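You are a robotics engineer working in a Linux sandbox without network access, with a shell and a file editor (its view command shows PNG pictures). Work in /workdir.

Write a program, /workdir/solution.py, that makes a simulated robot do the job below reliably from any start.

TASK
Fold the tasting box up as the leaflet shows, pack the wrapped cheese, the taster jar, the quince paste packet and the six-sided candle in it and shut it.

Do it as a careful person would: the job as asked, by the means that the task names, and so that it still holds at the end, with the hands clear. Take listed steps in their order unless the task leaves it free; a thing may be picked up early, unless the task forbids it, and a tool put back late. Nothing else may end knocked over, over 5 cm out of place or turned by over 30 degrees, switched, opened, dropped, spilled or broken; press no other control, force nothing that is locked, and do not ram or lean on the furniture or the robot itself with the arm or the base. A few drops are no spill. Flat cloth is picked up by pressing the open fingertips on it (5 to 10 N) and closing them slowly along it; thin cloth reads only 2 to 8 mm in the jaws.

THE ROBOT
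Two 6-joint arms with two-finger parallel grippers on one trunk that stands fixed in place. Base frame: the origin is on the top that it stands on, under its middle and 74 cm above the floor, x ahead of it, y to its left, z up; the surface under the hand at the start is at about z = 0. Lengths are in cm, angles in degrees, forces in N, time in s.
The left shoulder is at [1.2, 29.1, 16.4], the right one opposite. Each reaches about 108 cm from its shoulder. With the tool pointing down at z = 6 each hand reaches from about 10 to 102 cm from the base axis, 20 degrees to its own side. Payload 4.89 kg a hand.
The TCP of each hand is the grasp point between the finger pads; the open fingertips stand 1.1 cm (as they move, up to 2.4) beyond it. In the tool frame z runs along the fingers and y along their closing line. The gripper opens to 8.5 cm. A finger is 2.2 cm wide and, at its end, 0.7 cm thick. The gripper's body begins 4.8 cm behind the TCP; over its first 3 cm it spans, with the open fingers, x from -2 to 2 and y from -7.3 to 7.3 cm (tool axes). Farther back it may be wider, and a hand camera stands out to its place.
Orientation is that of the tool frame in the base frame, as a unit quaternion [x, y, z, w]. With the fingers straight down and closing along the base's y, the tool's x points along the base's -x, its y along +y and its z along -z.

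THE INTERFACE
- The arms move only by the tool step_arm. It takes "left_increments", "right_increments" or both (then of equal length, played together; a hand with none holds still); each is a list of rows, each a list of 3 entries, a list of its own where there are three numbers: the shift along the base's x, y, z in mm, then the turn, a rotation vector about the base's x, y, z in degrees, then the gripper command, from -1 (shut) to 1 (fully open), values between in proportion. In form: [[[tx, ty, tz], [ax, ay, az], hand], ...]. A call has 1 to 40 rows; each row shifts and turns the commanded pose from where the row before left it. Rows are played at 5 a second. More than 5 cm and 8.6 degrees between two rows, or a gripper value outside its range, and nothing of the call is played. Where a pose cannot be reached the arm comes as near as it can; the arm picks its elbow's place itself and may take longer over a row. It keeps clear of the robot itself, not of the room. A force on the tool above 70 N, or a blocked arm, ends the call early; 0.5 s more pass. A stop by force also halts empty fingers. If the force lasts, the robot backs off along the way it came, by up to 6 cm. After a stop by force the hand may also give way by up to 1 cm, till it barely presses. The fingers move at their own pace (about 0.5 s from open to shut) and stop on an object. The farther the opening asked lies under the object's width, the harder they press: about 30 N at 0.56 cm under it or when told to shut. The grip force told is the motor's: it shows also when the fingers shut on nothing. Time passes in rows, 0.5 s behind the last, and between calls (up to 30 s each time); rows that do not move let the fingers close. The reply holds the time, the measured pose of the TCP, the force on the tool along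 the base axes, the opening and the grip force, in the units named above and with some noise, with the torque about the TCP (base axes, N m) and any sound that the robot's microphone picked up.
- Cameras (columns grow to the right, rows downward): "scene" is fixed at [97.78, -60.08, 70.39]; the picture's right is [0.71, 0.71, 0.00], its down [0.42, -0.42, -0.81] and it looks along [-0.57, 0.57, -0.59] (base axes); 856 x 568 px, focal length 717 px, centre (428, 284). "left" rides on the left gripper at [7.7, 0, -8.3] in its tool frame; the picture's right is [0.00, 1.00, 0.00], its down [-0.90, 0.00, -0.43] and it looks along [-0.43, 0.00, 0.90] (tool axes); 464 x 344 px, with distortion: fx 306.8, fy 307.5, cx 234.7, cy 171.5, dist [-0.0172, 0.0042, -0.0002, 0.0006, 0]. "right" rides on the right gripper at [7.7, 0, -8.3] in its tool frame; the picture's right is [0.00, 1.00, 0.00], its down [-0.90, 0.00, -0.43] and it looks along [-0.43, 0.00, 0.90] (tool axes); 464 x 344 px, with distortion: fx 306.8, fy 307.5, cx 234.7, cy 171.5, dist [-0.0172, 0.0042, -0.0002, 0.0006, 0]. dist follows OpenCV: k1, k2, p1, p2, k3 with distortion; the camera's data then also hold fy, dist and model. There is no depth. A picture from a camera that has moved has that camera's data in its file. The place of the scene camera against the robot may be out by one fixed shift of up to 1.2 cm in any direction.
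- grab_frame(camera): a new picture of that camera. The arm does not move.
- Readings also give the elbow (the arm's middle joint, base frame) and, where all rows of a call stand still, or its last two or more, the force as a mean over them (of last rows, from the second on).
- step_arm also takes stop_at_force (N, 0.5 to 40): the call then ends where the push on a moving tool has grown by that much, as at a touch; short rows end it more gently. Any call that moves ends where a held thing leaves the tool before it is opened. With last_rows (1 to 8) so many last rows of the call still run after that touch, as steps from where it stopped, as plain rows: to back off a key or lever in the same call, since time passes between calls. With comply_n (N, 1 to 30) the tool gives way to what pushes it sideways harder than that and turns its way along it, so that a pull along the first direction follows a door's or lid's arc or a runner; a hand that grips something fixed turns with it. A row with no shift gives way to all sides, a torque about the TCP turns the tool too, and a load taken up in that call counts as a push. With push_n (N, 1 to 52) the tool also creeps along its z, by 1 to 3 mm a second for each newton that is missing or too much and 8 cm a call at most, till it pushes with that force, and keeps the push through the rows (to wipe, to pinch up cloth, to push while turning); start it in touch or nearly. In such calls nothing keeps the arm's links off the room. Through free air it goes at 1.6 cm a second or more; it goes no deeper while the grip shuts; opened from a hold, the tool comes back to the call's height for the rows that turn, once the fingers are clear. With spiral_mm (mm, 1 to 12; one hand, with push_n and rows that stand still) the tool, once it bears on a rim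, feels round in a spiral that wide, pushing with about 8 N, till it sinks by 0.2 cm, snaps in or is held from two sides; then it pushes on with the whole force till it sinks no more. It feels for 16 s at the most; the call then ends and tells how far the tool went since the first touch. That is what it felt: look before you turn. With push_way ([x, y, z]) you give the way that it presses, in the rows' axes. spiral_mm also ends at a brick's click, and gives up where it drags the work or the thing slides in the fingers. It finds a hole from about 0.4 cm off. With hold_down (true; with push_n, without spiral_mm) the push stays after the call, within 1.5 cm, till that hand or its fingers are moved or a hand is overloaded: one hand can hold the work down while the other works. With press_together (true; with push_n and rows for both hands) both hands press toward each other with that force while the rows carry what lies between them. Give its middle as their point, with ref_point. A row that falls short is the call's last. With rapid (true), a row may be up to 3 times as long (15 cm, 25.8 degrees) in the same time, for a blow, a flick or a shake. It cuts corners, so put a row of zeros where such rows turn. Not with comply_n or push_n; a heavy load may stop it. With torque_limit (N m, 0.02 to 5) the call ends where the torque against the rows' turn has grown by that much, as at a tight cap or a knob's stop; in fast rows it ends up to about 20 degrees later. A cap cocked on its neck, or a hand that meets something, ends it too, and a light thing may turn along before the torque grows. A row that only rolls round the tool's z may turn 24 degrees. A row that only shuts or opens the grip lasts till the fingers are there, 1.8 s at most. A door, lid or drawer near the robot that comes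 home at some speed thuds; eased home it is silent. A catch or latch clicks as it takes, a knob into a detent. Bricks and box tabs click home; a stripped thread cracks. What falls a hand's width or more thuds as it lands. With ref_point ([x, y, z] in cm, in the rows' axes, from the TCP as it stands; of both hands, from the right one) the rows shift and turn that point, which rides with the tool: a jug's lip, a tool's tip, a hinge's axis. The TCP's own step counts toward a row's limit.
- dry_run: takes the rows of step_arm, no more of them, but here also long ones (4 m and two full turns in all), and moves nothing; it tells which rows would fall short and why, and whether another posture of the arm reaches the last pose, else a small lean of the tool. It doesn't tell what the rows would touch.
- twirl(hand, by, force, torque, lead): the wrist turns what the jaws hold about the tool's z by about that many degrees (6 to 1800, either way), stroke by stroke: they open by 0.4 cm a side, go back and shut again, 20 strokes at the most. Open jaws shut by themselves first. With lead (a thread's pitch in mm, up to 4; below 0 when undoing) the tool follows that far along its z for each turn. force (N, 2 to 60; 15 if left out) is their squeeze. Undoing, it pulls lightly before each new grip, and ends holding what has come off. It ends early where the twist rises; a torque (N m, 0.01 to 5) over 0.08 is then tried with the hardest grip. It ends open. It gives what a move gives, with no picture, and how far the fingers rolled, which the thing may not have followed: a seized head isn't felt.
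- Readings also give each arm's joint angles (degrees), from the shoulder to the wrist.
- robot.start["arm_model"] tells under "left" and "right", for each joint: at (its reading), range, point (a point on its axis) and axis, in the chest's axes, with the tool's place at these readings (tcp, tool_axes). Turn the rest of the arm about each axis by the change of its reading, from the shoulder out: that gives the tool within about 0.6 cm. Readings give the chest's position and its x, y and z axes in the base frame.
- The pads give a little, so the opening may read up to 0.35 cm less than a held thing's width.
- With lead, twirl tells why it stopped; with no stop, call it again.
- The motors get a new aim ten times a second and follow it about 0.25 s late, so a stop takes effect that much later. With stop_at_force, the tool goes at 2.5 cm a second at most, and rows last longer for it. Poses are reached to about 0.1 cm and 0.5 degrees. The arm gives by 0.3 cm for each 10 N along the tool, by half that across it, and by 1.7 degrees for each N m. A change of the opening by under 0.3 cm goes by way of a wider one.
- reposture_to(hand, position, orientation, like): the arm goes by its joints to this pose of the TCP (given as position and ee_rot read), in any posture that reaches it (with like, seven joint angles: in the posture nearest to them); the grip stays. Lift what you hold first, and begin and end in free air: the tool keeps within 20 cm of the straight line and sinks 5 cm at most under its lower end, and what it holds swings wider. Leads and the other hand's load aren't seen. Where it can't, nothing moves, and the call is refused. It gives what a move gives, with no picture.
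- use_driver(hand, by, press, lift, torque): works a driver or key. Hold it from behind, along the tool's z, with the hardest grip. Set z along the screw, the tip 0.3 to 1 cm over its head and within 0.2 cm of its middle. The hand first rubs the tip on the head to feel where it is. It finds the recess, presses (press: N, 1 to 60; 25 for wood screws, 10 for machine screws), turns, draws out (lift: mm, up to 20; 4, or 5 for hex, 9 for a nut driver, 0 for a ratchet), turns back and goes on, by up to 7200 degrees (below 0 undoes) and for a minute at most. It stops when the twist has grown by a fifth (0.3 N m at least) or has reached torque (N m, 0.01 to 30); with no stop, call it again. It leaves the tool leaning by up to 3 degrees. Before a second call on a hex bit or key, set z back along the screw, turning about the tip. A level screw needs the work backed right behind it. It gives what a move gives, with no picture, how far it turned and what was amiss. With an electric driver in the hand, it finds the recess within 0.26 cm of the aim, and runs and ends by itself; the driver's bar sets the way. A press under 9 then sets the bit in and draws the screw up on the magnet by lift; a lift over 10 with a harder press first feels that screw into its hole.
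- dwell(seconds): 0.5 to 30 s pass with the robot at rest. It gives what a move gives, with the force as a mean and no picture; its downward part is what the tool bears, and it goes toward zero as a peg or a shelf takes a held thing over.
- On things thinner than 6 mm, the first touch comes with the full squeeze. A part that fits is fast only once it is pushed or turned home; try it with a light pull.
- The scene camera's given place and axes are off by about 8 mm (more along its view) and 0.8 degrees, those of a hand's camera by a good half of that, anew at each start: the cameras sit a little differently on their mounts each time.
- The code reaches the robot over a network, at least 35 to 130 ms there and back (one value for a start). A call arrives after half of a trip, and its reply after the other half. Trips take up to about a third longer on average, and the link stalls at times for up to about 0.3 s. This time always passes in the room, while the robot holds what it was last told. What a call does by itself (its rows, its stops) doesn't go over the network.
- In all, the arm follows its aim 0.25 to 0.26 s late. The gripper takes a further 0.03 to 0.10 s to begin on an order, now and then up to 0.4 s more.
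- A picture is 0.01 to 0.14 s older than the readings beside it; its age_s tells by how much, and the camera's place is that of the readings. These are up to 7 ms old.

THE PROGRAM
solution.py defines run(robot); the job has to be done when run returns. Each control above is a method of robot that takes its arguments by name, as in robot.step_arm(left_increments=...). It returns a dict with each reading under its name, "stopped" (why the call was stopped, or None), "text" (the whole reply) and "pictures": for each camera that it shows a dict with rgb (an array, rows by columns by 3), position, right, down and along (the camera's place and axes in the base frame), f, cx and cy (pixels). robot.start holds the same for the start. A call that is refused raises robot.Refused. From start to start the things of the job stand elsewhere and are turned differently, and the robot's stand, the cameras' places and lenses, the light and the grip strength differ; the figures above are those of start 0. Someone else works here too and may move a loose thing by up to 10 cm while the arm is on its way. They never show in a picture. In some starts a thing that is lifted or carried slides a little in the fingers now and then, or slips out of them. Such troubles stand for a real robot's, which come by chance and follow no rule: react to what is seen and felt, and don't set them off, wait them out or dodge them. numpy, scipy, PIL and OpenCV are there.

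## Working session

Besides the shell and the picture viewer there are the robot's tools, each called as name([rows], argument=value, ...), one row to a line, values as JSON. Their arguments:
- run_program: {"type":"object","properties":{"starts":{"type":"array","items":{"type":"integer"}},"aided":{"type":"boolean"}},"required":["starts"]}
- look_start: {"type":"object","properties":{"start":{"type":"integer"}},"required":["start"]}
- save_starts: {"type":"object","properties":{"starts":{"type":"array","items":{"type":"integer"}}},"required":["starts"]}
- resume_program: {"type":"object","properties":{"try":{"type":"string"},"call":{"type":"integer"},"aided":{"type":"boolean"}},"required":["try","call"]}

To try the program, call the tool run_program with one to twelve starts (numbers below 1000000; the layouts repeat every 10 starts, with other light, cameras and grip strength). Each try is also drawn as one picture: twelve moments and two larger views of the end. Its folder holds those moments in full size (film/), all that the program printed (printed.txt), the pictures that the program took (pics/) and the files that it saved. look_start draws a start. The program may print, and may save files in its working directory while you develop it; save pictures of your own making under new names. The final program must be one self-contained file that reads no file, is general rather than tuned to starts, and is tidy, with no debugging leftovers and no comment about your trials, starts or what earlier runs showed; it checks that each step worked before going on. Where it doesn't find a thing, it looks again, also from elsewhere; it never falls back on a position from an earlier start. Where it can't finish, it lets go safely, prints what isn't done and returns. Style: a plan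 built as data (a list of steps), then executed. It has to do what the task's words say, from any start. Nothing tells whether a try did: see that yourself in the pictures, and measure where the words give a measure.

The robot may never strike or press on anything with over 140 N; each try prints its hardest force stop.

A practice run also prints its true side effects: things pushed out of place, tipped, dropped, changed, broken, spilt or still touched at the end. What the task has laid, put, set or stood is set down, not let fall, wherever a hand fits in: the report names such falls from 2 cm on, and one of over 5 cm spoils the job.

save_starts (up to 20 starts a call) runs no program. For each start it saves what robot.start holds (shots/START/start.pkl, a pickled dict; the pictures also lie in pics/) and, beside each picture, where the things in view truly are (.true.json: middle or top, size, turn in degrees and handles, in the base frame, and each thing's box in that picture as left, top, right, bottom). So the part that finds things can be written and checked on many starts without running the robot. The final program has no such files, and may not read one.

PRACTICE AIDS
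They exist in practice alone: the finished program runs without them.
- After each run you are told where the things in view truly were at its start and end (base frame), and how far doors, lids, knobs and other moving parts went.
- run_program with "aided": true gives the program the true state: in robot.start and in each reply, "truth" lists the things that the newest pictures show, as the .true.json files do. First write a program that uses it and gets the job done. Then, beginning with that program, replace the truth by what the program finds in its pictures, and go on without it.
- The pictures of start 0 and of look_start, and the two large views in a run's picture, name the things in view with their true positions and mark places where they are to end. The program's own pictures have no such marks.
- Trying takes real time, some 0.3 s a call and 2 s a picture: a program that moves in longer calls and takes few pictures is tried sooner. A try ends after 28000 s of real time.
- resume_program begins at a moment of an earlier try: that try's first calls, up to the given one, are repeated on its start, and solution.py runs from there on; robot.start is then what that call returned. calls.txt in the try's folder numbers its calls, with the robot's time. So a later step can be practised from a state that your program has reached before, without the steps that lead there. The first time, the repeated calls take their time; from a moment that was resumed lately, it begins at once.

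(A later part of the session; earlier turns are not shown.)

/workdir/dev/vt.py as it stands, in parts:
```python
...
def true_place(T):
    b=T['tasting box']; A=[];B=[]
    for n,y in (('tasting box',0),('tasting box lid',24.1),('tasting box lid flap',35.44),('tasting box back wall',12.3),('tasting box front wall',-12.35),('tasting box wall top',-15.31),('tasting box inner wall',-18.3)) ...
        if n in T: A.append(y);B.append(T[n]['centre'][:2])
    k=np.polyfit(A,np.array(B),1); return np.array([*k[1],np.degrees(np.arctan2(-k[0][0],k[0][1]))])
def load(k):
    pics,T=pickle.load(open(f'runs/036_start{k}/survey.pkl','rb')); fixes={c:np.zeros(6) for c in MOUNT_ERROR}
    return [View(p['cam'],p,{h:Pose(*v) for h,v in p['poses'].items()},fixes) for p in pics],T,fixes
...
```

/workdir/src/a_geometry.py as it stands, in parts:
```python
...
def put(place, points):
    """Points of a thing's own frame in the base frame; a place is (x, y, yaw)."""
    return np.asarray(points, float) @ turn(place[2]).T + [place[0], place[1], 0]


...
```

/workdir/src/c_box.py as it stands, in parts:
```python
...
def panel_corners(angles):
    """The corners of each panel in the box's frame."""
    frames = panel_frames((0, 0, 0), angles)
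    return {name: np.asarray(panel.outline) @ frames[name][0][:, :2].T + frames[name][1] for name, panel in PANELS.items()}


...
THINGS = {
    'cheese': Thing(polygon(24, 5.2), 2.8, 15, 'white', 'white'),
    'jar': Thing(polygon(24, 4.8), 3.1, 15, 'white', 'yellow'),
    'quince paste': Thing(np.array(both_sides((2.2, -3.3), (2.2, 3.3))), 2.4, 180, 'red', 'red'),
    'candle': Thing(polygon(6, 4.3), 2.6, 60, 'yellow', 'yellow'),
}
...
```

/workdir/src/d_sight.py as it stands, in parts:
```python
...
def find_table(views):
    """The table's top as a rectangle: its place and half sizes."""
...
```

```bash
cd /workdir; for e in 18 20 21 22 23 24 25 28; do echo "--- e$e"; cat dev/e$e.py; done; echo ---geo; cat dev/geo.py; echo ---feas3; cat dev/feas3.py; echo ---mock0; cat dev/mock0.py; echo --- s1; cat dev/s1.py; echo ---vt; cat dev/vt.py; echo ---t5; cat dev/t5.py
```

```text
--- e18
def run(robot):
    x=X(robot); x.grab('scene')
    hold(x,'left',[0,1,.3],[0,-.67,-.74],[-1,0,0],f=48)
    for sg in (-1,1): wall(x,'right',sg,-4.5,[0,-1])
    x.grab('scene'); ears(x,'right',-1); x.grab('scene')
    front_up(x,'right'); x.grab('scene'); front_roll(x,'right')
--- e20
def run(robot):
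    x=X(robot); x.g['right']=-1; x.grab('scene')
    H=Hinge(x,'right',[0,-9.7],[0,-1],[-1,0])
    for z in (1.8,1.3,.8):
        H.go([H(-.3,z,0,0,0)],hold=2,mm=2); H.log(f'down {z}')
    free(x,'left'); c,B=x.frame()
    R=B@tool([-.45,-.45,-.77],x=[1,-1,0]); P=lambda z:(c+B@[6,-9.25,z]-2.38*R[:,2],R,-1)
    x.go(left=[P(9),P(6.6)],hold=1); x.show(); x.touch('left',[0,0,-1.5],f=5); x.show(); x.angles()
    for f in (12,25,40):
        x.shift('left',[0,0,0],hold=4,push_n=f,push_way=[0,0,-1]); x.show(f'press {f}'); x.angles()
    x.grab('scene'); free(x,'left'); x.angles()
    H.go([H(-.3,.8,0,4,0)],hold=3); H.log('open')
    H.go([H(-.3,14,0,4,0)],hold=1); H.log('away'); x.grab('scene'); x.grab('right')
--- e21
def dry(x,h,p,R):
    p0,R0=x.cmd[h]; up=np.array([0,0,14.])
    rv=Rot.from_matrix(R@R0.T).as_rotvec(degrees=True)
    r=x.r.dry_run(**{h+'_increments':[[list((p+up-p0)*10),list(rv),-1],[[0,0,-140.],[0,0,0],-1]]})
    return r['text']
def run(robot):
    x=X(robot); x.g['right']=-1; x.grab('scene'); free(x,'left',14); c,B=x.frame(); first=True
    for name,z,xd in (('y45 cam+x',[0,-.7,-.7],[1,0,0]),('y45 cam-x',[0,-.7,-.7],[-1,0,0]),('y45 camdown',[0,-.7,-.7],[0,1,0]),('y30x20 cam+x',[-.3,-.48,-.82],[1,0,0]),('y30x20 cam-x',[-.3,-.48,-.82],[-1,0,0]),('y30x20 camdown',[-.3,-.48,-.82],[.3,.48,0]),('vert cam+y',[0,0,-1],[0,1,0])):
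        R=B@tool(z,x=xd); out=[]
        for dx in (4,7,10,13,16):
            t=dry(x,'left',c+B@[dx,-9.25,5.6]-2.38*R[:,2],R)
            if first: print(t); first=False
            m=re.search(r'row \d+: ([^;]*); short by ([\d.]+)',t); out.append(f'{dx}:{m.group(1)[-9:]} {m.group(2)}' if m else f'{dx}:ok')
        print(name,out)
--- e22
def run(robot):
    x=X(robot); x.g['right']=1.0/4.25-1; x.grab('scene')
    H=Hinge(x,'right',[0,-9.7],[0,-1],[-1,0])
    free(x,'left'); c,B=x.frame(); x.angles()
    R=B@tool([0,-.7,-.7],x=[-1,0,0]); P=lambda z:(c+B@[7,-9.25,z]-2.38*R[:,2],R,-1)
    x.go(left=[P(9),P(6.8)],hold=1); x.show(); x.touch('left',[0,0,-1.5],f=5); x.show(); x.angles()
    for f in (10,18,28,40):
        x.shift('left',[0,0,0],hold=5,push_n=f,push_way=[0,0,-1]); x.show(f'press {f}'); x.angles()
    x.grab('scene'); free(x,'left'); x.angles()
    H.go([H(-.3,2.3,0,4,0)],hold=3); H.log('open')
    H.go([H(-.3,14,0,4,0)],hold=1); H.log('away'); x.grab('scene'); x.grab('right')
--- e23
def run(robot):
    x=X(robot); x.grab('scene'); c,B=x.frame()
    x.go(left=[(c+B@[8,22,22],B@tool([0,0,-1],x=[0,1,0]),1)],hold=2); x.grab('left')
    hold(x,'right',[0,-4,.3],[0,.3,-.95],[0,-1,0],f=30)
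    ears(x,'left',1); x.grab('scene')
    x.go(left=[(c+B@[0,36,22],B@tool([0,0,-1],x=[0,1,0]),1)],hold=1)
    free(x,'right',12)
    hold(x,'right',[0,21,.3],[0,.67,-.74],[-1,0,0],f=48); x.grab('scene')
    for sg in (-1,1): flap(x,'left',[8.7*sg,27],[sg,0],[0,1],4.5,166); x.grab('scene')
    flap(x,'left',[0,33.24],[0,1],[-1,0],4.4,105); x.grab('scene')
--- e24
def run(robot):
    x=X(robot); x.grab('scene'); free(x,'right',6); away(x,'right'); x.grab('scene'); x.grab('right')
    pack(x,'left','six-sided candle',[3.8,3.8],4.3); away(x,'left')
    pack(x,'right','wrapped cheese',[3.8,-3.8],5.2); away(x,'right'); x.grab('right'); x.grab('scene')
    pack(x,'right','taster jar',[-3.8,3.8],4.8)
    pack(x,'right','quince paste packet',[-3.6,-3.6],4.4); x.grab('right'); x.grab('scene')
    hold(x,'right',[0,-9.5,5.7],[0,sind(55),-cosd(55)],[-1,0,0],f=15); x.angles(); x.fr=x.frame()
    def P(tb,tl,al,g,up=0):
        R=lean(x,al,[0,-cosd(al),sind(al)]); return (lidpt(x,tb,tl,11,-2.8,8.7)-(1.4+up)*R[:,2],R,g)
    x.go(left=[P(0,0,50,-.3,10),P(0,0,50,-.3)],hold=1); x.go(left=[P(0,0,50,-1)],hold=3); x.show('pinch')
    for t0,t1 in ((0,30),(30,60),(60,90)):
        x.go(left=[P(t,0,50-t*.9,-1) for t in range(t0+5,t1+1,5)],hold=1); x.show(f'up {t1}'); x.angles()
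    x.grab('scene')
    x.go(left=[P(90,t,-31-t*.3,-1) for t in range(5,31,5)],hold=1); x.show('lid 30'); x.angles(); x.grab('scene')
    x.go(left=[P(90-t*35,30-t*20,-40+t*45,-1) for t in np.linspace(0,1,9)],hold=1); x.show('back'); x.angles()
    x.go(left=[P(55,10,5,-.3)],hold=3); x.go(left=[P(55,10,5,-.3,12)],hold=1); x.angles(); x.grab('scene')
--- e25
def run(robot):
    x=X(robot); x.g['left']=-.3; x.grab('scene'); x.grab('left'); x.angles(); x.fr=x.frame(); c,B=x.fr
    free(x,'right',3); Q=B@tool([0,sind(40),-cosd(40)],x=[-1,0,0]); S=lambda y,z:(c+B@[0,y,z]-2.38*Q[:,2],Q,-1)
    x.go(right=[S(-12,4),S(-10.3,2.5)],hold=1)
    def P(tb,tl,a=15,n=.7):
        al=np.interp(tb+tl,[40,90,180],[70,45,30]); R=lean(x,al,[-1,0,0]); return (lidpt(x,tb,tl,a,n)-2.38*R[:,2],R,-1)
    p=P(30,5,15,3); x.go(left=[(x.cmd['left'][0]+[0,5,5],x.cmd['left'][1]),(p[0]+[0,14,12],p[1],-1),(p[0]+[0,12,0],p[1],-1),p],hold=1); x.show(); x.angles()
    way=[(35,7),(50,7),(70,7),(88,9),(89,25),(89,40),(89,55),(89,65),(89,72)]
    for a,b in zip(way,way[1:]):
        x.go(left=[P(*(np.array(a)+(np.array(b)-a)*t)) for t in (.25,.5,.75,1)],hold=1); x.show(str(b)); x.angles()
        if b[1] in (25,55,72): x.grab('scene')
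--- e28
def run(robot):
    x=X(robot); x.grab('scene'); x.angles(); x.fr=x.frame(); c,B=x.fr
    Q=lean(x,-55,[-1,0,0]); S=lambda y,z:(c+B@[0,y,z]-2.38*Q[:,2],Q,-1)
    x.shift('right',B@[0,-9,0]); x.shift('left',B@[0,16,6],hold=2); x.angles()
    x.go(left=[vblock(x,40,7)],hold=2); x.angles(); x.go(left=[vblock(x,40,0)],hold=2,mm=10); x.angles()
    x.go(left=[vblock(x,t,-.1) for t in (50,60,68)],hold=2); x.show(); x.angles()
    x.go(right=[S(-19,13),S(-11.5,12.5)],hold=1); x.angles()
    for y,z in ((-9.8,10.5),(-8.3,9.5),(-7.4,9.3)):
        x.go(right=[S(y,z)],hold=2); x.show(f'flap {y}'); x.angles()
    x.grab('scene')
    for tl,y,z in ((72,-7.6,8.3),(76,-7.9,7.3),(79,-8.2,6.8),(81,-8.4,6.6)):
        x.go(left=[vblock(x,tl,-.1)],right=[S(y,z)],hold=2,mm=5); x.show(f'tuck {tl}'); x.angles()
    x.grab('scene'); x.shift('right',B@[0,-8,3],hold=1); x.angles()
    for tl in (85,88,91,93):
        x.go(left=[vblock(x,tl,-.1)],hold=2,mm=5); x.show(f'shut {tl}'); x.angles()
    x.grab('scene'); x.shift('left',B@[0,4,10],mm=10,hold=5); x.shift('left',B@[0,2,3],mm=10,hold=5); x.angles(); x.last=robot.dwell(seconds=10); x.note(x.last); x.grab('scene'); x.angles()
---geo
class Crease:
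    """Hand poses at a crease: u runs outward from it, z up and s along it, towards the camera."""

    def __init__(self, at, out, camera):
        self.at, self.out, self.camera = (np.array([*v, 0.]) for v in (at, out, camera))

    def __call__(self, u, z, lean=0., w=OPEN, finger=1, s=0.):
        """The pose with the pad's tip of the outer (1) or inner (-1) finger at u, z, s."""
        across = self.out * cosd(lean) - UP * sind(lean)
        tip = self.at + u * self.out + z * UP + s * self.camera - finger * w / 2 * across
        return tip_pose(tip, -UP * cosd(lean) - self.out * sind(lean), self.camera, w)

    def behind(self, r, angle, lean, **more):
        """The pose with a pad's tip on the back of the panel, r from the crease."""
        return self(r * cosd(angle) + .15 * sind(angle), .15 + r * sind(angle) - .15 * cosd(angle), lean, **more)

def leaning(tip, lean, camera, w=0.):
    """A hand that leans towards the box's back (over 0) or front (under 0)."""
    return tip_pose(tip, -UP * cosd(lean) - Y * sind(lean), camera, w)
def lid_point(wall, lid, a, n=0., x=0.):
    g = wall + lid
    return np.array([x, BACK_Y + WALL * cosd(wall) + a * cosd(g) + n * sind(g), .15 + WALL * sind(wall) + a * sind(g) - n * cosd(g)])
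def corner(lid, back=0., c=1):
    lean = min(np.arange(0, 80, .1), key=lambda a: abs(8.5 * sind(a) - 1.8 - (8.5 * cosd(a) - .25) * cosd(lid) / sind(lid)))
    return leaning([0, 9.9 + back - 4.25 * cosd(lean), 3.8 + 4.25 * sind(lean)], lean, c*X, OPEN)
S=(1,-1)
def fold(C,L,top): return [C(L+.6,9,3.5),C(L+.6,.1,3.5),C.behind(L-1.1,60,15),C.behind(L-1.1,top,15)]
def ear(side,end):
    C=Crease((side*SIDE_X,end*EAR_Y),(side,0),(0,end))
    def e(p,r=3.4,w=6.5):
        h=1.1*abs(sind(p))+.5*abs(cosd(p))+.15
        return C(-r*sind(p)+h*cosd(p)+.45,2.3,0,w,-1,r*cosd(p)+h*sind(p))
    return [moved(e(-70),7*UP),e(-70),e(0),e(90),e(150)]
def opts():
    O={}
    mid=lambda e,c: leaning([0,-e,.3],-42*e,c*X)
    for s in S: O[f'wall{s}']=[((e,c),fold(Crease((s*SIDE_X,4.5*e),(s,0),(0,e)),WALL,160),[mid(e,c)]) for e in S for c in S]
    for s in S: O[f'fear{s}']=[((c,),ear(s,-1),[mid(-1,c)]) for c in S]
    O['fup']=[((s,k,c),[tip_pose([s*10,FRONT_Y-9.5*cosd(t),9.5*sind(t)+z],-UP,k*X) for t,z in((0,9),(0,0),(36,0))],[mid(-1,c)]) for s in S for k in S for c in S]
    F=lambda k:Crease((0,FRONT_Y),(0,-1),(k,0))
    O['fpush']=[((k,c),[F(k)(12.5,6,45),F(k)(12.5,.55,45),F(k).behind(8.5,50,30),F(k).behind(8.3,90,20),F(k)(13,7,40,4.1,-1),F(k)(12,3.6,40,4.1,-1),F(k)(.7,8.7,40,4.1,-1),F(k)(-3,5,25,3.5,-1),F(k)(-.3,2.05,0,1,0)],[mid(-1,c)]) for k in S for c in S]
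    O['click']=[((k,c),[F(k)(-.3,2.05,0,1,0)],[leaning([-7*k,-9.25,z],45,c*X) for z in (9,5.5)]) for k in S for c in S]
    tray=leaning([0,-4,.3],-17,-Y)
    for s in S: O[f'bear{s}']=[((),ear(s,1),[tray])]
    O['bup']=[((s,k),[tip_pose([s*14.2,BACK_Y+20*cosd(t),20*sind(t)+z],-UP,k*X) for t,z in((0,9),(0,0),(45,0),(90,0))],[tray]) for s in S for k in S]
    lid=lambda c:leaning([0,21,.3],-42,c*X)
    for s in S: O[f'wing{s}']=[((c,),fold(Crease((s*WING_X,27),(s,0),(0,1)),WING,166),[lid(c)]) for c in S]
    O['flap']=[((k,c),fold(Crease((0,FLAP_Y),(0,1),(k,0)),FLAP,105),[lid(c)]) for k in S for c in S]
    O['pinch']=[((s,k),[leaning(lid_point(t,0,11,-1.8,s*WING_X),40-.9*t,k*Y) for t in(0,45,88)],None) for s in S for k in S]
    O['push']=[((k,c),[leaning(lid_point(a,b,16,n),l,k*X) for a,b,n,l in((25,5,3,50),(60,7,1,48),(89,10,.7,45),(89,50,.7,37))],[leaning([0,-10.3,2.5],-40,c*X)]) for k in S for c in S]
    O['shut']=[((k,c),[corner(40,7,k),corner(40,0,k),corner(68,0,k),corner(80,0,k)],[leaning([0,y,z],-55,c*X) for y,z in((-19,13),(-19,13),(-7.4,9.3),(-8.4,6.6))]) for k in S for c in S]
    return O
---feas3
import sys,time,itertools,collections
from itertools import product
for f in ('src/a_geometry.py','src/c_box.py','dev/geo.py'): exec(open(f).read())
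src=open('dev/feas2.py').read()
exec(src[src.index('np.set_print'):src.index('def holds')]); exec(src[src.index('def body'):src.index('def feas')])
def shut(tip,lean,az,roll):
    d=turn(az)@X; return tip_pose(tip,-UP*cosd(lean)-d*sind(lean),turn(roll)@d)
def helpers(tips,work,states,leans=(12,27,42),azs=range(0,360,45),rolls=(0,90,180,270),g=1.5):
    W=np.array([hb(p) for p in work]); sl=[s for a in states for s in box_slabs((0,0,0),a)]; out=[]
    for tip,l,az,r in product(tips,leans,azs,rolls):
        P=[shut(t,l,az,r) for t in np.reshape(tip,(-1,3))]; B=np.array([hb(p) for p in P])
        if gap(W,RH,B,RH).min()>g and (slab_gap(B,sl)-RH)[:,~FINGERS[HAND_BALLS]].min()>.3 and (B[...,2]-RH)[:,:-8].min()>1 and (B[...,2]-RH)[:,[-8,-4]].min()>.5: out.append(P)
    return (work,out)
def cf(at,out,k,L,top):
    at,out=np.array([*at,0.]),np.array([*out,0.])
    f=lambda u,z,l:tip_pose(at+u*out+z*UP+1.1*(out*cosd(l)-UP*sind(l)),-UP*cosd(l)-out*sind(l),k*out)
    r=L-1.1; return [f(L+.6,7,0),f(L+.6,.1,0),f(r*.5,r*.87,15),f(r*cosd(top),.3+r*sind(top),15)]
STEPS=[]; st={}
def add(name,leaves,V,rests):
    global st; STEPS.append((name,dict(st),V,rests)); st=dict(st,**leaves)
BASE=[[a,b,0] for a in(-5,5) for b in(-6,6)]; LIDP=[[a,b,0] for a in(-5,5) for b in(12,29)]
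for s in S:
    n=SIDE_NAME[s]+' side'; add(n,{n:85},[[helpers([(-4*s,y,.3) for y in(-3,3)],cf((s*SIDE_X,0),(s,0),k,WALL,160),[st,dict(st,**{n:160})])] for k in S],BASE)
def ears(end):
  for s in S:
    n=f'{SIDE_NAME[s]} {END_NAME[end]} ear'; w=ear(s,end); w2=[Pose(p.p,p.R*[-1,-1,1],p.w) for p in w]
    add(n,{n:85},[[helpers([(-3*s,-3*end,.3)],x,[st],leans=(12,30))] for x in(w,w2)],BASE)
ears(-1)
add('fup',{'front wall':46},[[helpers([(0,3,.3)],[tip_pose([s*10,FRONT_Y-9.5*cosd(t),9.5*sind(t)+z],-UP,k*X) for t,z in((0,9),(0,0),(88,0))],[st],leans=(12,30))] for s in S for k in S],BASE)
F=lambda k:Crease((0,FRONT_Y),(0,-1),(k,0))
done={'front wall':90,'wall top':90,'inner wall':90}
add('roll',done,[[helpers([(0,3,.3)],[F(k)(11,5,25,4.1,-1),F(k)(.7,8.7,25,4.1,-1),F(k)(-3,5,20,3.5,-1),F(k)(-.3,2.05,0,1,0)],[st],leans=(12,30)),
   helpers([(7.5*s,-9.3,5.9) for s in S],[F(k)(-.3,2.05,0,1,0,-2*k*0)],[dict(st,**done)],leans=(25,45),g=0)] for k in S],BASE)
ears(1)
add('bup',{},[[helpers([(0,-1,.3)],[tip_pose([s*14.2,BACK_Y+19*cosd(t),19*sind(t)+z],-UP,k*X) for t,z in((0,9),(0,0),(45,0),(90,0))],[st,dict(st,**{'back wall':90})],leans=(12,30))] for s in S for k in S],BASE)
for s in S:
    n=SIDE_NAME[s]+' wing'; add(n,{n:90},[[helpers([(-3*s,y,.3) for y in(21,27)],cf((s*WING_X,25),(s,0),k,WING,166),[st,dict(st,**{n:166})])] for k in S],LIDP)
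add('flap',{'flap':56},[[helpers([(0,21,.3)],cf((0,FLAP_Y),(0,1),k,FLAP,105),[st])] for k in S],LIDP)
add('pinch',{'back wall':30},[[([leaning(lid_point(t,0,11,-1.8,s*WING_X),40-.9*t,k*Y) for t in(0,45,88)],[None])] for s in S for k in S],BASE)
add('push',{'back wall':46,'lid':33},[[helpers([(0,-10.9,2.5)],[shut(lid_point(a,b,16,n),l,90+az,r) for a,b,n,l in((25,5,3,50),(60,7,1,45),(89,10,.9,35),(89,50,.9,20))],[dict(st,**{'back wall':90,'lid':50})],leans=(20,35))] for az in(0,-35,35) for r in (0,90,180,270)],BASE)
def swung(p,a):
    M=Rotation.from_rotvec(np.radians(a)*p.R[:,1]).as_matrix(); t=p.p+1.1*p.R[:,2]; return Pose(t+M@(p.p-t),M@p.R,p.w)
add('shut',{},[[helpers([[(0,y,z) for y,z in((-14,13),(-14,13),(-7.4,9.3),(-8.4,6.6))]],[swung(p,a) for p in(corner(40,5,k),corner(40,0,k),corner(68,0,k),corner(80,0,k))],[],leans=(55,),azs=(270,235,305)) if 0 else
   ([swung(p,a) for p in(corner(40,5,k),corner(40,0,k),corner(68,0,k),corner(80,0,k))],[[shut((0,y,z),55,az,r) for y,z in((-14,13),(-14,13),(-7.4,9.3),(-8.4,6.6))] for az in(270,235,305) for r in(90,180,270)])] for k in S for a in(0,-30,30)],BASE)
print({n:[[len(h) for _,h in v] for v in V] for n,_,V,_ in STEPS})
FEET=np.array([[0,0,6.2],[6,42,7.6],[6,-42,7.6]])
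def feas(step,places,need):
    n,ang,V,rests=step; fr=panel_frames((0,0,0),ang)
    PTS=np.concatenate([np.array([[*v,0] for a,b in zip(p.outline,np.roll(p.outline,1,0)) for v in np.linspace(a,b,3)])@fr[m][0].T+fr[m][1] for m,p in PANELS.items()])
    on=lambda pts:np.einsum('mij,nj->mni',turn(places[:,2]),np.array(pts,float))+(places*[1,1,0])[:,None]
    P=on(rests); can=((P[...,0]>tb[0])&(P[...,0]<tb[1]-1)&(P[...,1]>tb[2])&(P[...,1]<tb[3])).all(1)
    P=on(PTS); can&=(slab_gap(P,SL).min(1)>1)&((np.linalg.norm(P[:,:,None,:2]-FEET[:,:2],axis=-1)-FEET[:,2]).min((1,2))>.5)
    ok=np.zeros(len(places),bool)
    for h in HANDS:
        for needs in V:
            live=can&~ok
            for w,hs in needs:
                i=np.flatnonzero(live); live=live&False
                if not len(i): break
                B,cl=body(h,places[i],w); B=B[cl>need]; i=i[cl>need]
                for hp in hs:
                    if not len(i): break
                    if hp is None: live[i]=True; break
                    B2,c2=body(other(h),places[i],hp); g=(c2>need)&(np.nan_to_num(gap(B,RADII,B2,RADII),nan=-9).min(1)>0)
                    live[i[g]]=True; i=i[~g]; B=B[~g]
            ok|=live
    return ok
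for k in map(int,sys.argv[1:]):
    t0=time.time(); pl,lf,tb=L[k]; lp=(*put(lf,[0,-9.65,0])[:2],lf[2]); SL=leaflet_slabs(lp); print('==',k); i=0; pl=np.array(pl,float)
    while i<len(STEPS):
        G=pl+np.array(list(product(np.arange(-20,21,2),np.arange(-30,31,3),np.arange(-60,61,7.5)))); G=G[np.argsort(np.hypot(*(G-pl)[:,:2].T)+.3*abs(G[:,2]-pl[2]))]; j=i; log=[]
        while j<len(STEPS):
            ok=feas(STEPS[j],G,1.5)
            if not ok.any(): break
            G=G[ok]; log.append(len(G)); j+=1
        if j==i: print(' FAIL',STEPS[i][0]); i+=1; continue
        pl=G[0]; print(' ',STEPS[i][0],'..',STEPS[j-1][0],pl,log,round(time.time()-t0),flush=True); i=j
---mock0
import sys,pickle,json,glob,numpy as np,runpy,os
from scipy.spatial.transform import Rotation as Rot
def truth(k):
    T={}
    for f in glob.glob(f'/workdir/shots/{k}/pics/*.true.json'):
        d=json.load(open(f))
        for o in (d if isinstance(d,list) else d['things']): T[o['name']]=o
    return list(T.values())
class Mock:
    class Refused(Exception): pass
    def __init__(s,k):
        s.start=pickle.load(open(f'/workdir/shots/{k}/start.pkl','rb')); s.start['truth']=s.T=truth(k); s.s={a:b for a,b in s.start.items() if a!='pictures'}
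    def step_arm(s,**kw):
        s.s=dict(s.s); n=set()
        for h in ('left','right'):
            rows=kw.get(h+'_increments')
            if rows is None: continue
            n.add(len(rows)); json.dumps(rows)
            for d,a,g in rows:
                assert np.linalg.norm(d)<=50 and np.linalg.norm(a)<=8.6 and -1<=g<=1,(d,a,g)
                s.s[h+'_position']=list(np.array(s.s[h+'_position'])+np.array(d)/10); s.s[h+'_ee_rot']=list((Rot.from_rotvec(a,degrees=True)*Rot.from_quat(s.s[h+'_ee_rot'])).as_quat()); s.s[h+'_grip_width']=4.25*(g+1)
        assert len(n)==1 and 1<=max(n)<=40; s.s['clock']+=.2*max(n)+.6
        return s.s
    def grab_frame(s,camera): return dict(pictures={camera:s.start['pictures'][camera]},truth=s.T,text='',stopped=None)
os.chdir('/tmp')
for k in map(int,sys.argv[1:]): runpy.run_path('/workdir/solution.py')['run'](Mock(k))
--- s1
import pickle
def run(robot):
    A=Arms(robot); pics=[]; truth={}
    def grab(c):
        r=robot.grab_frame(camera=c)
        for o in r['truth']: truth[o['name']]=o
        pics.append(dict(r['pictures'][c],cam=c,poses={h:tuple(A.pose(h)) for h in HANDS}))
    def to(goals):
        ways={}
        for h,g in goals.items():
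            ways[h]=[Pose(p,R,g.w) for p,R in zip(*tool_at(h,sweep(h,A.aim[h],g)))][1:]
        A.play(ways,speed=4.5,still=2)
        for h in goals:
            e=np.linalg.norm(A.pose(h).p-A.aim[h].p)
            if e>.3: print('short',h,e)
            A.settle(h)
    grab('scene')
    A.play({h:[moved(A.aim[h],(45-A.aim[h].p[2])*UP)] for h in HANDS})
    def view(h,p,az): return Pose(np.array(p,float)*MIRROR[h],tool(-UP,-np.array([cosd(az),sind(az),0])*MIRROR[h]),OPEN)
    for az in (90,20,-50,-125,-175):
        to({h:view(h,(34,27,45),az) for h in HANDS})
        for h in HANDS: grab(h)
    grab('scene')
    b=truth['tasting box']; pl=(*b['centre'][:2],b['yaw'])
    for h in HANDS:
        to({other(h):view(other(h),(34,50,45),0)})
        for y,d in ((-8,1),(22,-1)) if (h=='left')==(abs(pl[2])<90) else ((-8,1),(22,-1)):
            c=put(pl,[0,y,0]); c[0]=max(c[0],22); base=SHOULDER*MIRROR[h]; az0=np.degrees(np.arctan2(*(c-base)[1::-1]))+80*d
            f=np.array([cosd(az0),sind(az0),0]); to({h:Pose(c+31*UP-2*f,tool(-UP,-f),OPEN)}); grab(h)
        to({h:view(h,(34,50,45),0)})
    grab('scene')
    pickle.dump((pics,truth),open('survey.pkl','wb')); print(A.last['clock'])
---vt
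import sys,pickle,time
for f in ('src/a_geometry.py','src/c_box.py','src/d_sight.py'): exec(open(f).read())
np.set_printoptions(precision=2,suppress=True,linewidth=200)
def true_place(T):
    b=T['tasting box']; A=[];B=[]
    for n,y in (('tasting box',0),('tasting box lid',24.1),('tasting box lid flap',35.44),('tasting box back wall',12.3),('tasting box front wall',-12.35),('tasting box wall top',-15.31),('tasting box inner wall',-18.3)):
        if n in T: A.append(y);B.append(T[n]['centre'][:2])
    k=np.polyfit(A,np.array(B),1); return np.array([*k[1],np.degrees(np.arctan2(-k[0][0],k[0][1]))])
def load(k):
    pics,T=pickle.load(open(f'runs/036_start{k}/survey.pkl','rb')); fixes={c:np.zeros(6) for c in MOUNT_ERROR}
    return [View(p['cam'],p,{h:Pose(*v) for h,v in p['poses'].items()},fixes) for p in pics],T,fixes
if __name__=='__main__':
  acc=[]
  for k in range(10):
    V,T,fixes=load(k); tp=true_place(T); t0=time.time()
    if k==5: V=V[:12]; tp=np.array([48.5,-5.1,3.4])
    f=fit_box(V,tp+[.7,-.7,1],{},{},(2,1,.5,.3,.3),tuple(fixes))
    print(k,f.place-tp,np.array(list(f.doubt.values())),round(f.share,2),f.count,fixes['left'],fixes['right'],round(time.time()-t0,1))
    s=.05; P=np.stack([*np.meshgrid(np.arange(-16,16,s),np.arange(-23,39,s),indexing='ij')],-1); P=put(f.place,np.concatenate([P,P[...,:1]*0+.3],-1))
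    for v in V[12:16]:
        px,ok=v.project(P); ok2=cv2.resize(v.shows(P[::8,::8])[1].astype('u1'),ok.shape[::-1],interpolation=0)>0
        I=cv2.remap(v.rgb,px[...,0].astype('f4'),px[...,1].astype('f4'),2); acc.append((I*(ok&ok2)[...,None]).astype('f4') if not acc else 0); 
        if len(acc)==1: S=acc[0]*0; N=np.zeros(ok.shape)
        S+=I*(ok&ok2)[...,None]; N+=ok&ok2
  I=(S/np.maximum(N,1)[...,None])[:,:,::-1].clip(0,255).astype('u1').copy(); cv2.imwrite('v/blank.png',I)
  for p in PANELS.values(): cv2.polylines(I,[((np.array(p.outline)[:,::-1]+[23,16])/s*16).astype('i4')],True,(0,0,255),1,cv2.LINE_AA,4)
  cv2.imwrite('v/a.png',I)
---t5
exec(open('dev/vt.py').read().split("if __name__")[0])
N={'cheese':'wrapped cheese','jar':'taster jar','quince paste':'quince paste packet','candle':'six-sided candle'}
for k in range(10):
    V,T,fixes=load(k); tp=true_place(T); t0=time.time(); V=V[:12]
    s,pl=match(V,box_pattern({}),(0,80,-50,60),1,range(-180,180,4)); 
    f=fit_box(V,pl,{},{},(2,1,.5,.3),tuple(fixes))
    tb,hf=find_table(V); C=put(tb,np.array([[*hf,0],[*-hf,0]])); area=(*np.sort(C[:,0]),*np.sort(C[:,1]))
    print(k,round(s,2),pl-tp,f.place-tp,'table',np.array(area),round(tb[2],1),round(time.time()-t0,1))
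    on=lambda P,m=0:(np.abs(take(tb,np.dstack([P,P[...,0]*0]))[...,:2])<hf-m).all(-1)
    s,lf=match(V,leaflet_pattern(),area,1,range(-180,180,4),on); L=T.get('leaflet')
    print('   leaflet',round(s,2),put(lf,[0,9.65,0])[:2],lf[2],L and (L['centre'][:2],L['yaw']),round(time.time()-t0,1),end=' ')
    for n,th in THINGS.items():
        s,p=match(V,thing_pattern(th,.25),area,.5,np.arange(0,th.period,15),on); print(n[:3],round(s,2),p[:2]-T[N[n]]['centre'][:2],end=' ')
    print(round(time.time()-t0,1))
```

View /workdir/start0/pics/000_scene.png

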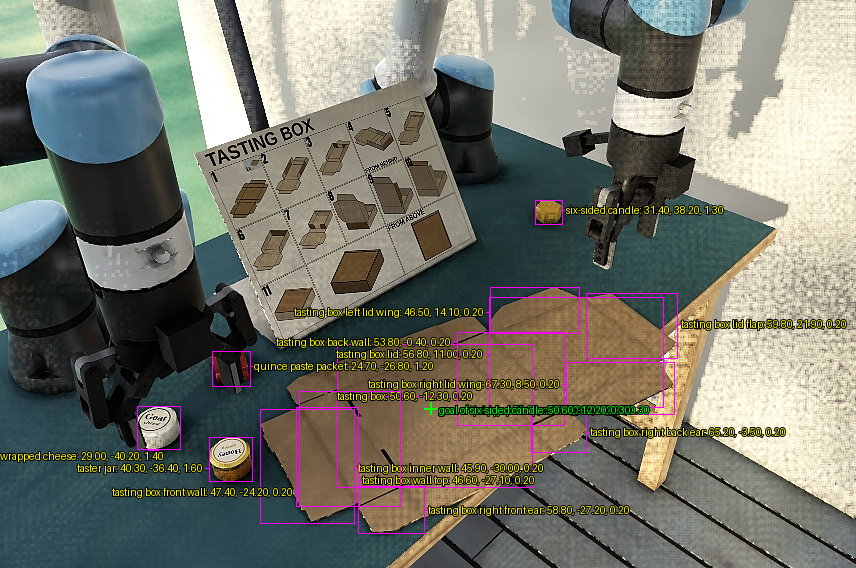

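```bash
cd /workdir; cat dev/feas2.py | head -30; cat dev/mont.py; ls runs | tail -30; ls runs/034*; sed -n 1,12p runs/034*/calls.txt | cut -c1-300; python3 -c "
import pickle
p,T=pickle.load(open('runs/036_start3/survey.pkl','rb'))
for n,o in T.items(): print(o)
"
```

```text
import sys,time,itertools
for f in ('src/a_geometry.py','src/c_box.py','dev/geo.py'): exec(open(f).read())
np.set_printoptions(precision=1,suppress=True,linewidth=200)
L={0:((50.6,-12.3,-15),(19.5,2.1,84),(-4,63.5,-65,65)),1:((52.5,-8.8,4),(20.1,-3.2,98),(-4,66,-65,65)),5:((48.5,-5.1,3),(19.1,14.2,85),(-7,62.5,-50,80)),9:((48.8,-20.9,-8),(17.9,1.4,89),(-5,64.5,-75,55)),
2:((27.6,7.6,33),(-16,8,90),(-26,43.5,-53,77)),3:((18.3,2.4,-25),(-22,14,90),(-36,33.5,-53,77)),7:((21,2.1,-20),(-19,13,90),(-31,39,-50,80)),8:((11.6,24.3,-179),(39.9,3.7,-87),(-7,63,-50,80)),88:((11.6,24.3,-179),(52,3.7,-90),(-7,63,-50,80))}
def hb(pose):
    x,y,z=pose.R.T; w=pose.w; tip=tip_length(w)
    f=((4.5+.13*w,-5.8),(1.9+.38*w,tip-5.6),(w/2+.2,tip-2.8),(w/2+.1,tip-.9))
    return np.array([pose.p+a*x+b*y+c*z for a,b,c,_ in GRIPPER]+[pose.p+s*b*y+c*z for s in(1,-1) for b,c in f])
RH=RADII[HAND_BALLS]
def holds(pts,e,work,angles):
    out=[]; W=np.array([hb(p) for p in work]); sl=[s for s,n in zip(box_slabs((0,0,0),angles),PANELS)]
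    for pt,lean,az,cam in itertools.product(pts,(12,27,42),(0,-40,40),range(4)):
        if lean==12 and az: continue
        d=turn(az)@(e*Y); P=tip_pose([*pt,.3],-UP*cosd(lean)-d*sind(lean),turn(90*cam)@d); B=hb(P)
        if gap(W,RH,B,RH).min()>1.5 and (slab_gap(B,sl)-RH)[~FINGERS[HAND_BALLS]].min()>.3: out.append(HOLD.setdefault((pt,lean,az,cam,e),[P]))
    return out
HOLD={}
A1={'right side':90,'left side':90}; A2=dict(A1,**{'front wall':90,'wall top':90,'inner wall':90,'right front ear':90,'left front ear':90}); A3=dict(A2,**{'right back ear':90,'left back ear':90})
O={}
for n,o in opts().items():
    seen={}
    for c,w,hp in o:
        key=tuple(np.round(np.concatenate([np.r_[p.p,p.R.ravel()] for p in w]),2)); seen.setdefault(key,(c,w,[]))[2].append(hp)
    V=[]
    for c,w,hs in seen.values():
        if n.startswith('wall'): hs=holds([(0,-c[0])],-c[0],w,A1)
        elif n[0]=='f' and n!='flap': hs=holds([(0,1),(0,5)],1,w,A1)
        elif n[0]=='b': hs=holds([(0,-3),(0,1)],-1,w,A2)
        elif n[:4] in('wing','flap'): hs=holds([(0,21)],-1,w,A3)
import cv2,glob,sys,numpy as np
# usage: mont.py run cam n [x0 y0 x1 y1 scale]
run,cam,n=sys.argv[1],sys.argv[2],int(sys.argv[3])
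fs=sorted(glob.glob(f'runs/{run}*/pics/*_{cam}.png'),key=lambda f:int(f.split('/')[-1].split('_')[0]))[-n:]
ims=[cv2.imread(f) for f in fs]
if len(sys.argv)>4:
    x0,y0,x1,y1=map(int,sys.argv[4:8]); s=float(sys.argv[8]); ims=[cv2.resize(i[y0:y1,x0:x1],None,fx=s,fy=s,interpolation=cv2.INTER_CUBIC) for i in ims]
for i,f in zip(ims,fs): cv2.putText(i,f.split('/')[-1][:3],(3,14),0,.5,(0,255,255),1)
k=max(1,min(len(ims),1500//ims[0].shape[1]))
while len(ims)%k: ims.append(ims[0]*0)
cv2.imwrite('v/a.png',cv2.vconcat([cv2.hconcat(ims[i:i+k]) for i in range(0,len(ims),k)]))
026_start5
027_start5
028_start5
029_start5
030_start5
031_start5
032_start5
033_start5
034_start5
035_start0
035_start1
035_start2
035_start3
035_start4
035_start5
035_start6
035_start7
035_start8
035_start9
036_start0
036_start1
036_start2
036_start3
036_start4
036_start5
036_start6
036_start7
036_start8
036_start9
037_start1
calls.txt
film
film.png
pics
printed.txt
solution.py
1 1.6 s step_arm
2 1.7 s grab_frame
3 4.5 s step_arm
4 6.1 s step_arm
5 8.3 s step_arm
6 9.9 s step_arm
7 13.1 s step_arm
8 13.1 s grab_frame
9 13.2 s grab_frame
10 16.1 s step_arm
11 18.0 s step_arm
12 20.0 s step_arm
{'name': 'tasting box', 'centre': [18.3, 2.4, 0.2], 'size': [18.3, 19.3, 0.3], 'yaw': -25.0, 'tilt': 0, 'foot_top_z': [0.0, 0.3]}
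{'name': 'tasting box inside', 'top': [18.4, 2.5, 0.3], 'size': [15.6, 15.6], 'yaw': -25.0}
{'name': 'quince paste packet', 'centre': [2.9, -24.8, 1.2], 'size': [6.6, 4.4, 2.4], 'yaw': 141.0, 'tilt': 0, 'foot_top_z': [0.0, 2.4]}
{'name': 'six-sided candle', 'centre': [20.2, 42.8, 1.3], 'size': [4.3, 5.0, 2.6], 'yaw': 27.0, 'tilt': 0, 'foot_top_z': [0.0, 2.6]}
{'name': 'tasting box right lid wing', 'centre': [38.5, 19.9, 0.2], 'handles': [[40.5, 20.3, 0.2]], 'moves': 'turns', 'axis': [-0.43, -0.9, 0.0], 'pivot': [36.4, 20.5, 0.2], 'now': 0.0, 'shut_open': [90.0, 0.0]}
{'name': 'tasting box right back ear', 'centre': [34.2, 8.4, 0.2], 'handles': [[34.8, 10.7, 0.2]], 'moves': 'turns', 'axis': [0.9, -0.43, 0.0], 'pivot': [33.0, 5.7, 0.2], 'now': 0.0, 'shut_open': [90.0, 0.0]}
{'name': 'tasting box lid', 'centre': [28.6, 24.2, 0.2], 'moves': 'turns', 'axis': [0.9, -0.43, 0.0], 'pivot': [24.7, 15.9, 0.2], 'now': -0.0, 'shut_open': [90.0, 0.0]}
{'name': 'tasting box right side', 'centre': [29.0, -2.7, 0.2], 'moves': 'turns', 'axis': [-0.43, -0.9, 0.0], 'pivot': [26.6, -1.5, 0.2], 'now': 0.0, 'shut_open': [90.0, 0.0]}
{'name': 'wrapped cheese', 'centre': [27.7, -22.2, 1.4], 'size': [5.2, 5.2, 2.8], 'yaw': 81.0, 'tilt': 0, 'foot_top_z': [0.0, 2.8]}
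{'name': 'taster jar', 'centre': [13.2, -24.8, 1.6], 'size': [4.8, 4.8, 3.1], 'yaw': -134.0, 'tilt': 0, 'foot_top_z': [0.0, 3.1]}
{'name': 'tasting box front wall', 'centre': [13.0, -8.8, 0.2], 'moves': 'turns', 'axis': [-0.9, 0.43, 0.0], 'pivot': [14.2, -6.4, 0.2], 'now': -0.0, 'shut_open': [90.0, 0.0]}
{'name': 'tasting box right front ear', 'centre': [23.7, -13.8, 0.2], 'handles': [[22.4, -15.6, 0.2]], 'moves': 'turns', 'axis': [-0.9, 0.43, 0.0], 'pivot': [25.1, -11.1, 0.2], 'now': -0.0, 'shut_open': [90.0, 0.0]}
{'name': 'tasting box wall top', 'centre': [11.8, -11.5, 0.2], 'moves': 'turns', 'axis': [-0.9, 0.43, 0.0], 'pivot': [11.9, -11.2, 0.2], 'now': -0.0, 'shut_open': [90.0, 0.0]}
{'name': 'tasting box inner wall', 'centre': [10.5, -14.2, 0.2], 'handles': [[9.7, -15.8, 0.2]], 'moves': 'turns', 'axis': [-0.9, 0.43, 0.0], 'pivot': [11.6, -11.8, 0.2], 'now': -0.0, 'shut_open': [90.0, 0.0]}
{'name': 'tasting box left side', 'centre': [7.6, 7.4, 0.2], 'moves': 'turns', 'axis': [0.43, 0.9, 0.0], 'pivot': [10.0, 6.3, 0.2], 'now': 0.0, 'shut_open': [90.0, 0.0]}
{'name': 'tasting box left front ear', 'centre': [2.4, -3.7, 0.2], 'handles': [[2.4, -6.2, 0.2]], 'moves': 'turns', 'axis': [-0.9, 0.43, 0.0], 'pivot': [3.6, -1.0, 0.2], 'now': -0.0, 'shut_open': [90.0, 0.0]}
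{'name': 'tasting box back wall', 'centre': [23.5, 13.5, 0.2], 'moves': 'turns', 'axis': [0.9, -0.43, 0.0], 'pivot': [22.4, 11.1, 0.2], 'now': -0.0, 'shut_open': [90.0, 0.0]}
{'name': 'tasting box left back ear', 'centre': [12.8, 18.5, 0.2], 'handles': [[14.8, 20.1, 0.2]], 'moves': 'turns', 'axis': [0.9, -0.43, 0.0], 'pivot': [11.5, 15.9, 0.2], 'now': 0.0, 'shut_open': [90.0, 0.0]}
{'name': 'tasting box left lid wing', 'centre': [19.0, 29.1, 0.2], 'handles': [[18.0, 30.9, 0.2]], 'moves': 'turns', 'axis': [0.43, 0.9, 0.0], 'pivot': [20.7, 27.9, 0.2], 'now': 0.0, 'shut_open': [90.0, 0.0]}
{'name': 'tasting box lid flap', 'centre': [33.4, 34.5, 0.2], 'handles': [[34.0, 35.8, 0.2]], 'moves': 'turns', 'axis': [0.9, -0.43, 0.0], 'pivot': [32.5, 32.5, 0.2], 'now': 0.0, 'shut_open': [90.0, 0.0]}
```

```bash
cd /workdir; cat > dev/lay.py <<'EOF'
import pickle,sys
for f in ('src/a_geometry.py','src/c_box.py','src/d_sight.py'): exec(open('/workdir/'+f).read())
exec(open('/workdir/dev/vt.py').read().split("if __name__")[0].split('\n',2)[2])
NAMES={'cheese':'wrapped cheese','jar':'taster jar','quince paste':'quince paste packet','candle':'six-sided candle'}
def draw(table,leaflet,place,angles,things,S=3,extra=(),title=''):
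    I=np.full((170*S,130*S,3),255,'u1')
    px=lambda P:np.int32(np.column_stack([(np.asarray(P)[:,0]+45)*S,(85-np.asarray(P)[:,1])*S]))
    tb,hf=table; cv2.fillConvexPoly(I,px(put(tb,[[a*hf[0],b*hf[1],0] for a,b in((1,1),(1,-1),(-1,-1),(-1,1))])),(200,200,150))
    for x,y,r in ([0,0,6.3],[6,42,7.7],[6,-42,7.7]): cv2.circle(I,tuple(map(int,px([[x,y]])[0])),int(r*S),(60,60,60),-1)
    if leaflet is not None:
        cv2.polylines(I,[px(put(leaflet,[[21,0,0],[21,19.3,0],[-21,19.3,0],[-21,0,0]]))],True,(0,0,0),1); cv2.polylines(I,[px(put(leaflet,[[21,0,0],[-21,0,0]]))],False,(0,0,255),2)
    for n,c in panel_corners(angles).items(): cv2.fillConvexPoly(I,px(put(place,c)),(110,160,200)); cv2.polylines(I,[px(put(place,c))],True,(40,60,90),1)
    for n,p in things.items():
        cv2.fillConvexPoly(I,px(put(p,np.column_stack([THINGS[n].outline,0*THINGS[n].outline[:,0]]))),dict(c=(255,255,255),j=(0,120,200),q=(0,0,220))[n[0]] if n!='candle' else (0,220,240))
    for P,c in extra: cv2.polylines(I,[px(P)],True,c,1)
    cv2.putText(I,title,(3,14),0,.5,(0,0,0),1)
    return I
if __name__=='__main__':
    L={}; ims=[]
    for k in range(10):
        V,T,fixes=load(k); tp=true_place(T); V=V[:12]
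        tb=find_table(V); lf=T.get('leaflet'); print(k,tb,lf)
        lf=(*lf['centre'][:2],lf['yaw']) if lf else {3:(-26,14,90)}.get(k)
        if k==5: lf=(19.1,14.2,85); tp=np.array([48.5,-5.1,3.4])
        lf=np.array([*put(lf,[0,-9.65,0])[:2],lf[2]]) if lf else None
        th={n:np.array([*T[m]['centre'][:2],T[m]['yaw']+(90 if n=='quince paste' else 0)]) for n,m in NAMES.items()}
        L[k]=dict(table=tb,leaflet=lf,place=tp,things=th); ims.append(draw(tb,lf,tp,{},th,title=str(k)))
    pickle.dump(L,open('dev/layouts.pkl','wb'))
    cv2.imwrite('v/a.png',cv2.vconcat([cv2.hconcat(ims[:5]),cv2.hconcat(ims[5:])]))
EOF
python3 dev/lay.py
```

```text
0 (array([28.95,  0.93,  0.7 ]), array([35.44, 65.92])) {'name': 'leaflet', 'centre': [19.5, 2.1, 13.3], 'size': [42.0, 19.3, 26.5], 'yaw': 84.0, 'tilt': 0, 'foot_top_z': [0.0, 26.5]}
1 (array([27.  , -0.25, 90.  ]), array([64.95, 36.7 ])) {'name': 'leaflet', 'centre': [20.1, -3.2, 13.3], 'size': [42.0, 19.3, 26.5], 'yaw': 98.0, 'tilt': 0, 'foot_top_z': [0.0, 26.5]}
2 (array([12.25,  9.75, 90.  ]), array([64.95, 31.45])) None
3 (array([-1.76, 10.04, 89.73]), array([65.32, 35.69])) None
4 (array([ 3., 11., 90.]), array([65.7, 35.7])) None
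5 (array([27.5 ,  9.75, 90.  ]), array([64.95, 36.7 ])) {'name': 'leaflet', 'centre': [23.5, 15.5, 13.3], 'size': [42.0, 19.3, 26.5], 'yaw': 74.0, 'tilt': 0, 'foot_top_z': [0.0, 26.5]}
6 (array([ 4.83, 16.25,  0.3 ]), array([34.2 , 67.13])) None
7 (array([ 2.5, 14.5, 90. ]), array([64.7, 36.7])) None
8 (array([28.09, 15.53, 89.28]), array([65.93, 37.03])) {'name': 'leaflet', 'centre': [39.9, 3.7, 13.3], 'size': [42.0, 19.3, 26.5], 'yaw': -87.0, 'tilt': 0, 'foot_top_z': [0.0, 26.5]}
9 (array([28.  , -9.75, 90.  ]), array([65.45, 36.7 ])) {'name': 'leaflet', 'centre': [19.2, 1.7, 13.3], 'size': [42.0, 19.3, 26.5], 'yaw': 85.0, 'tilt': 0, 'foot_top_z': [0.0, 26.5]}
```

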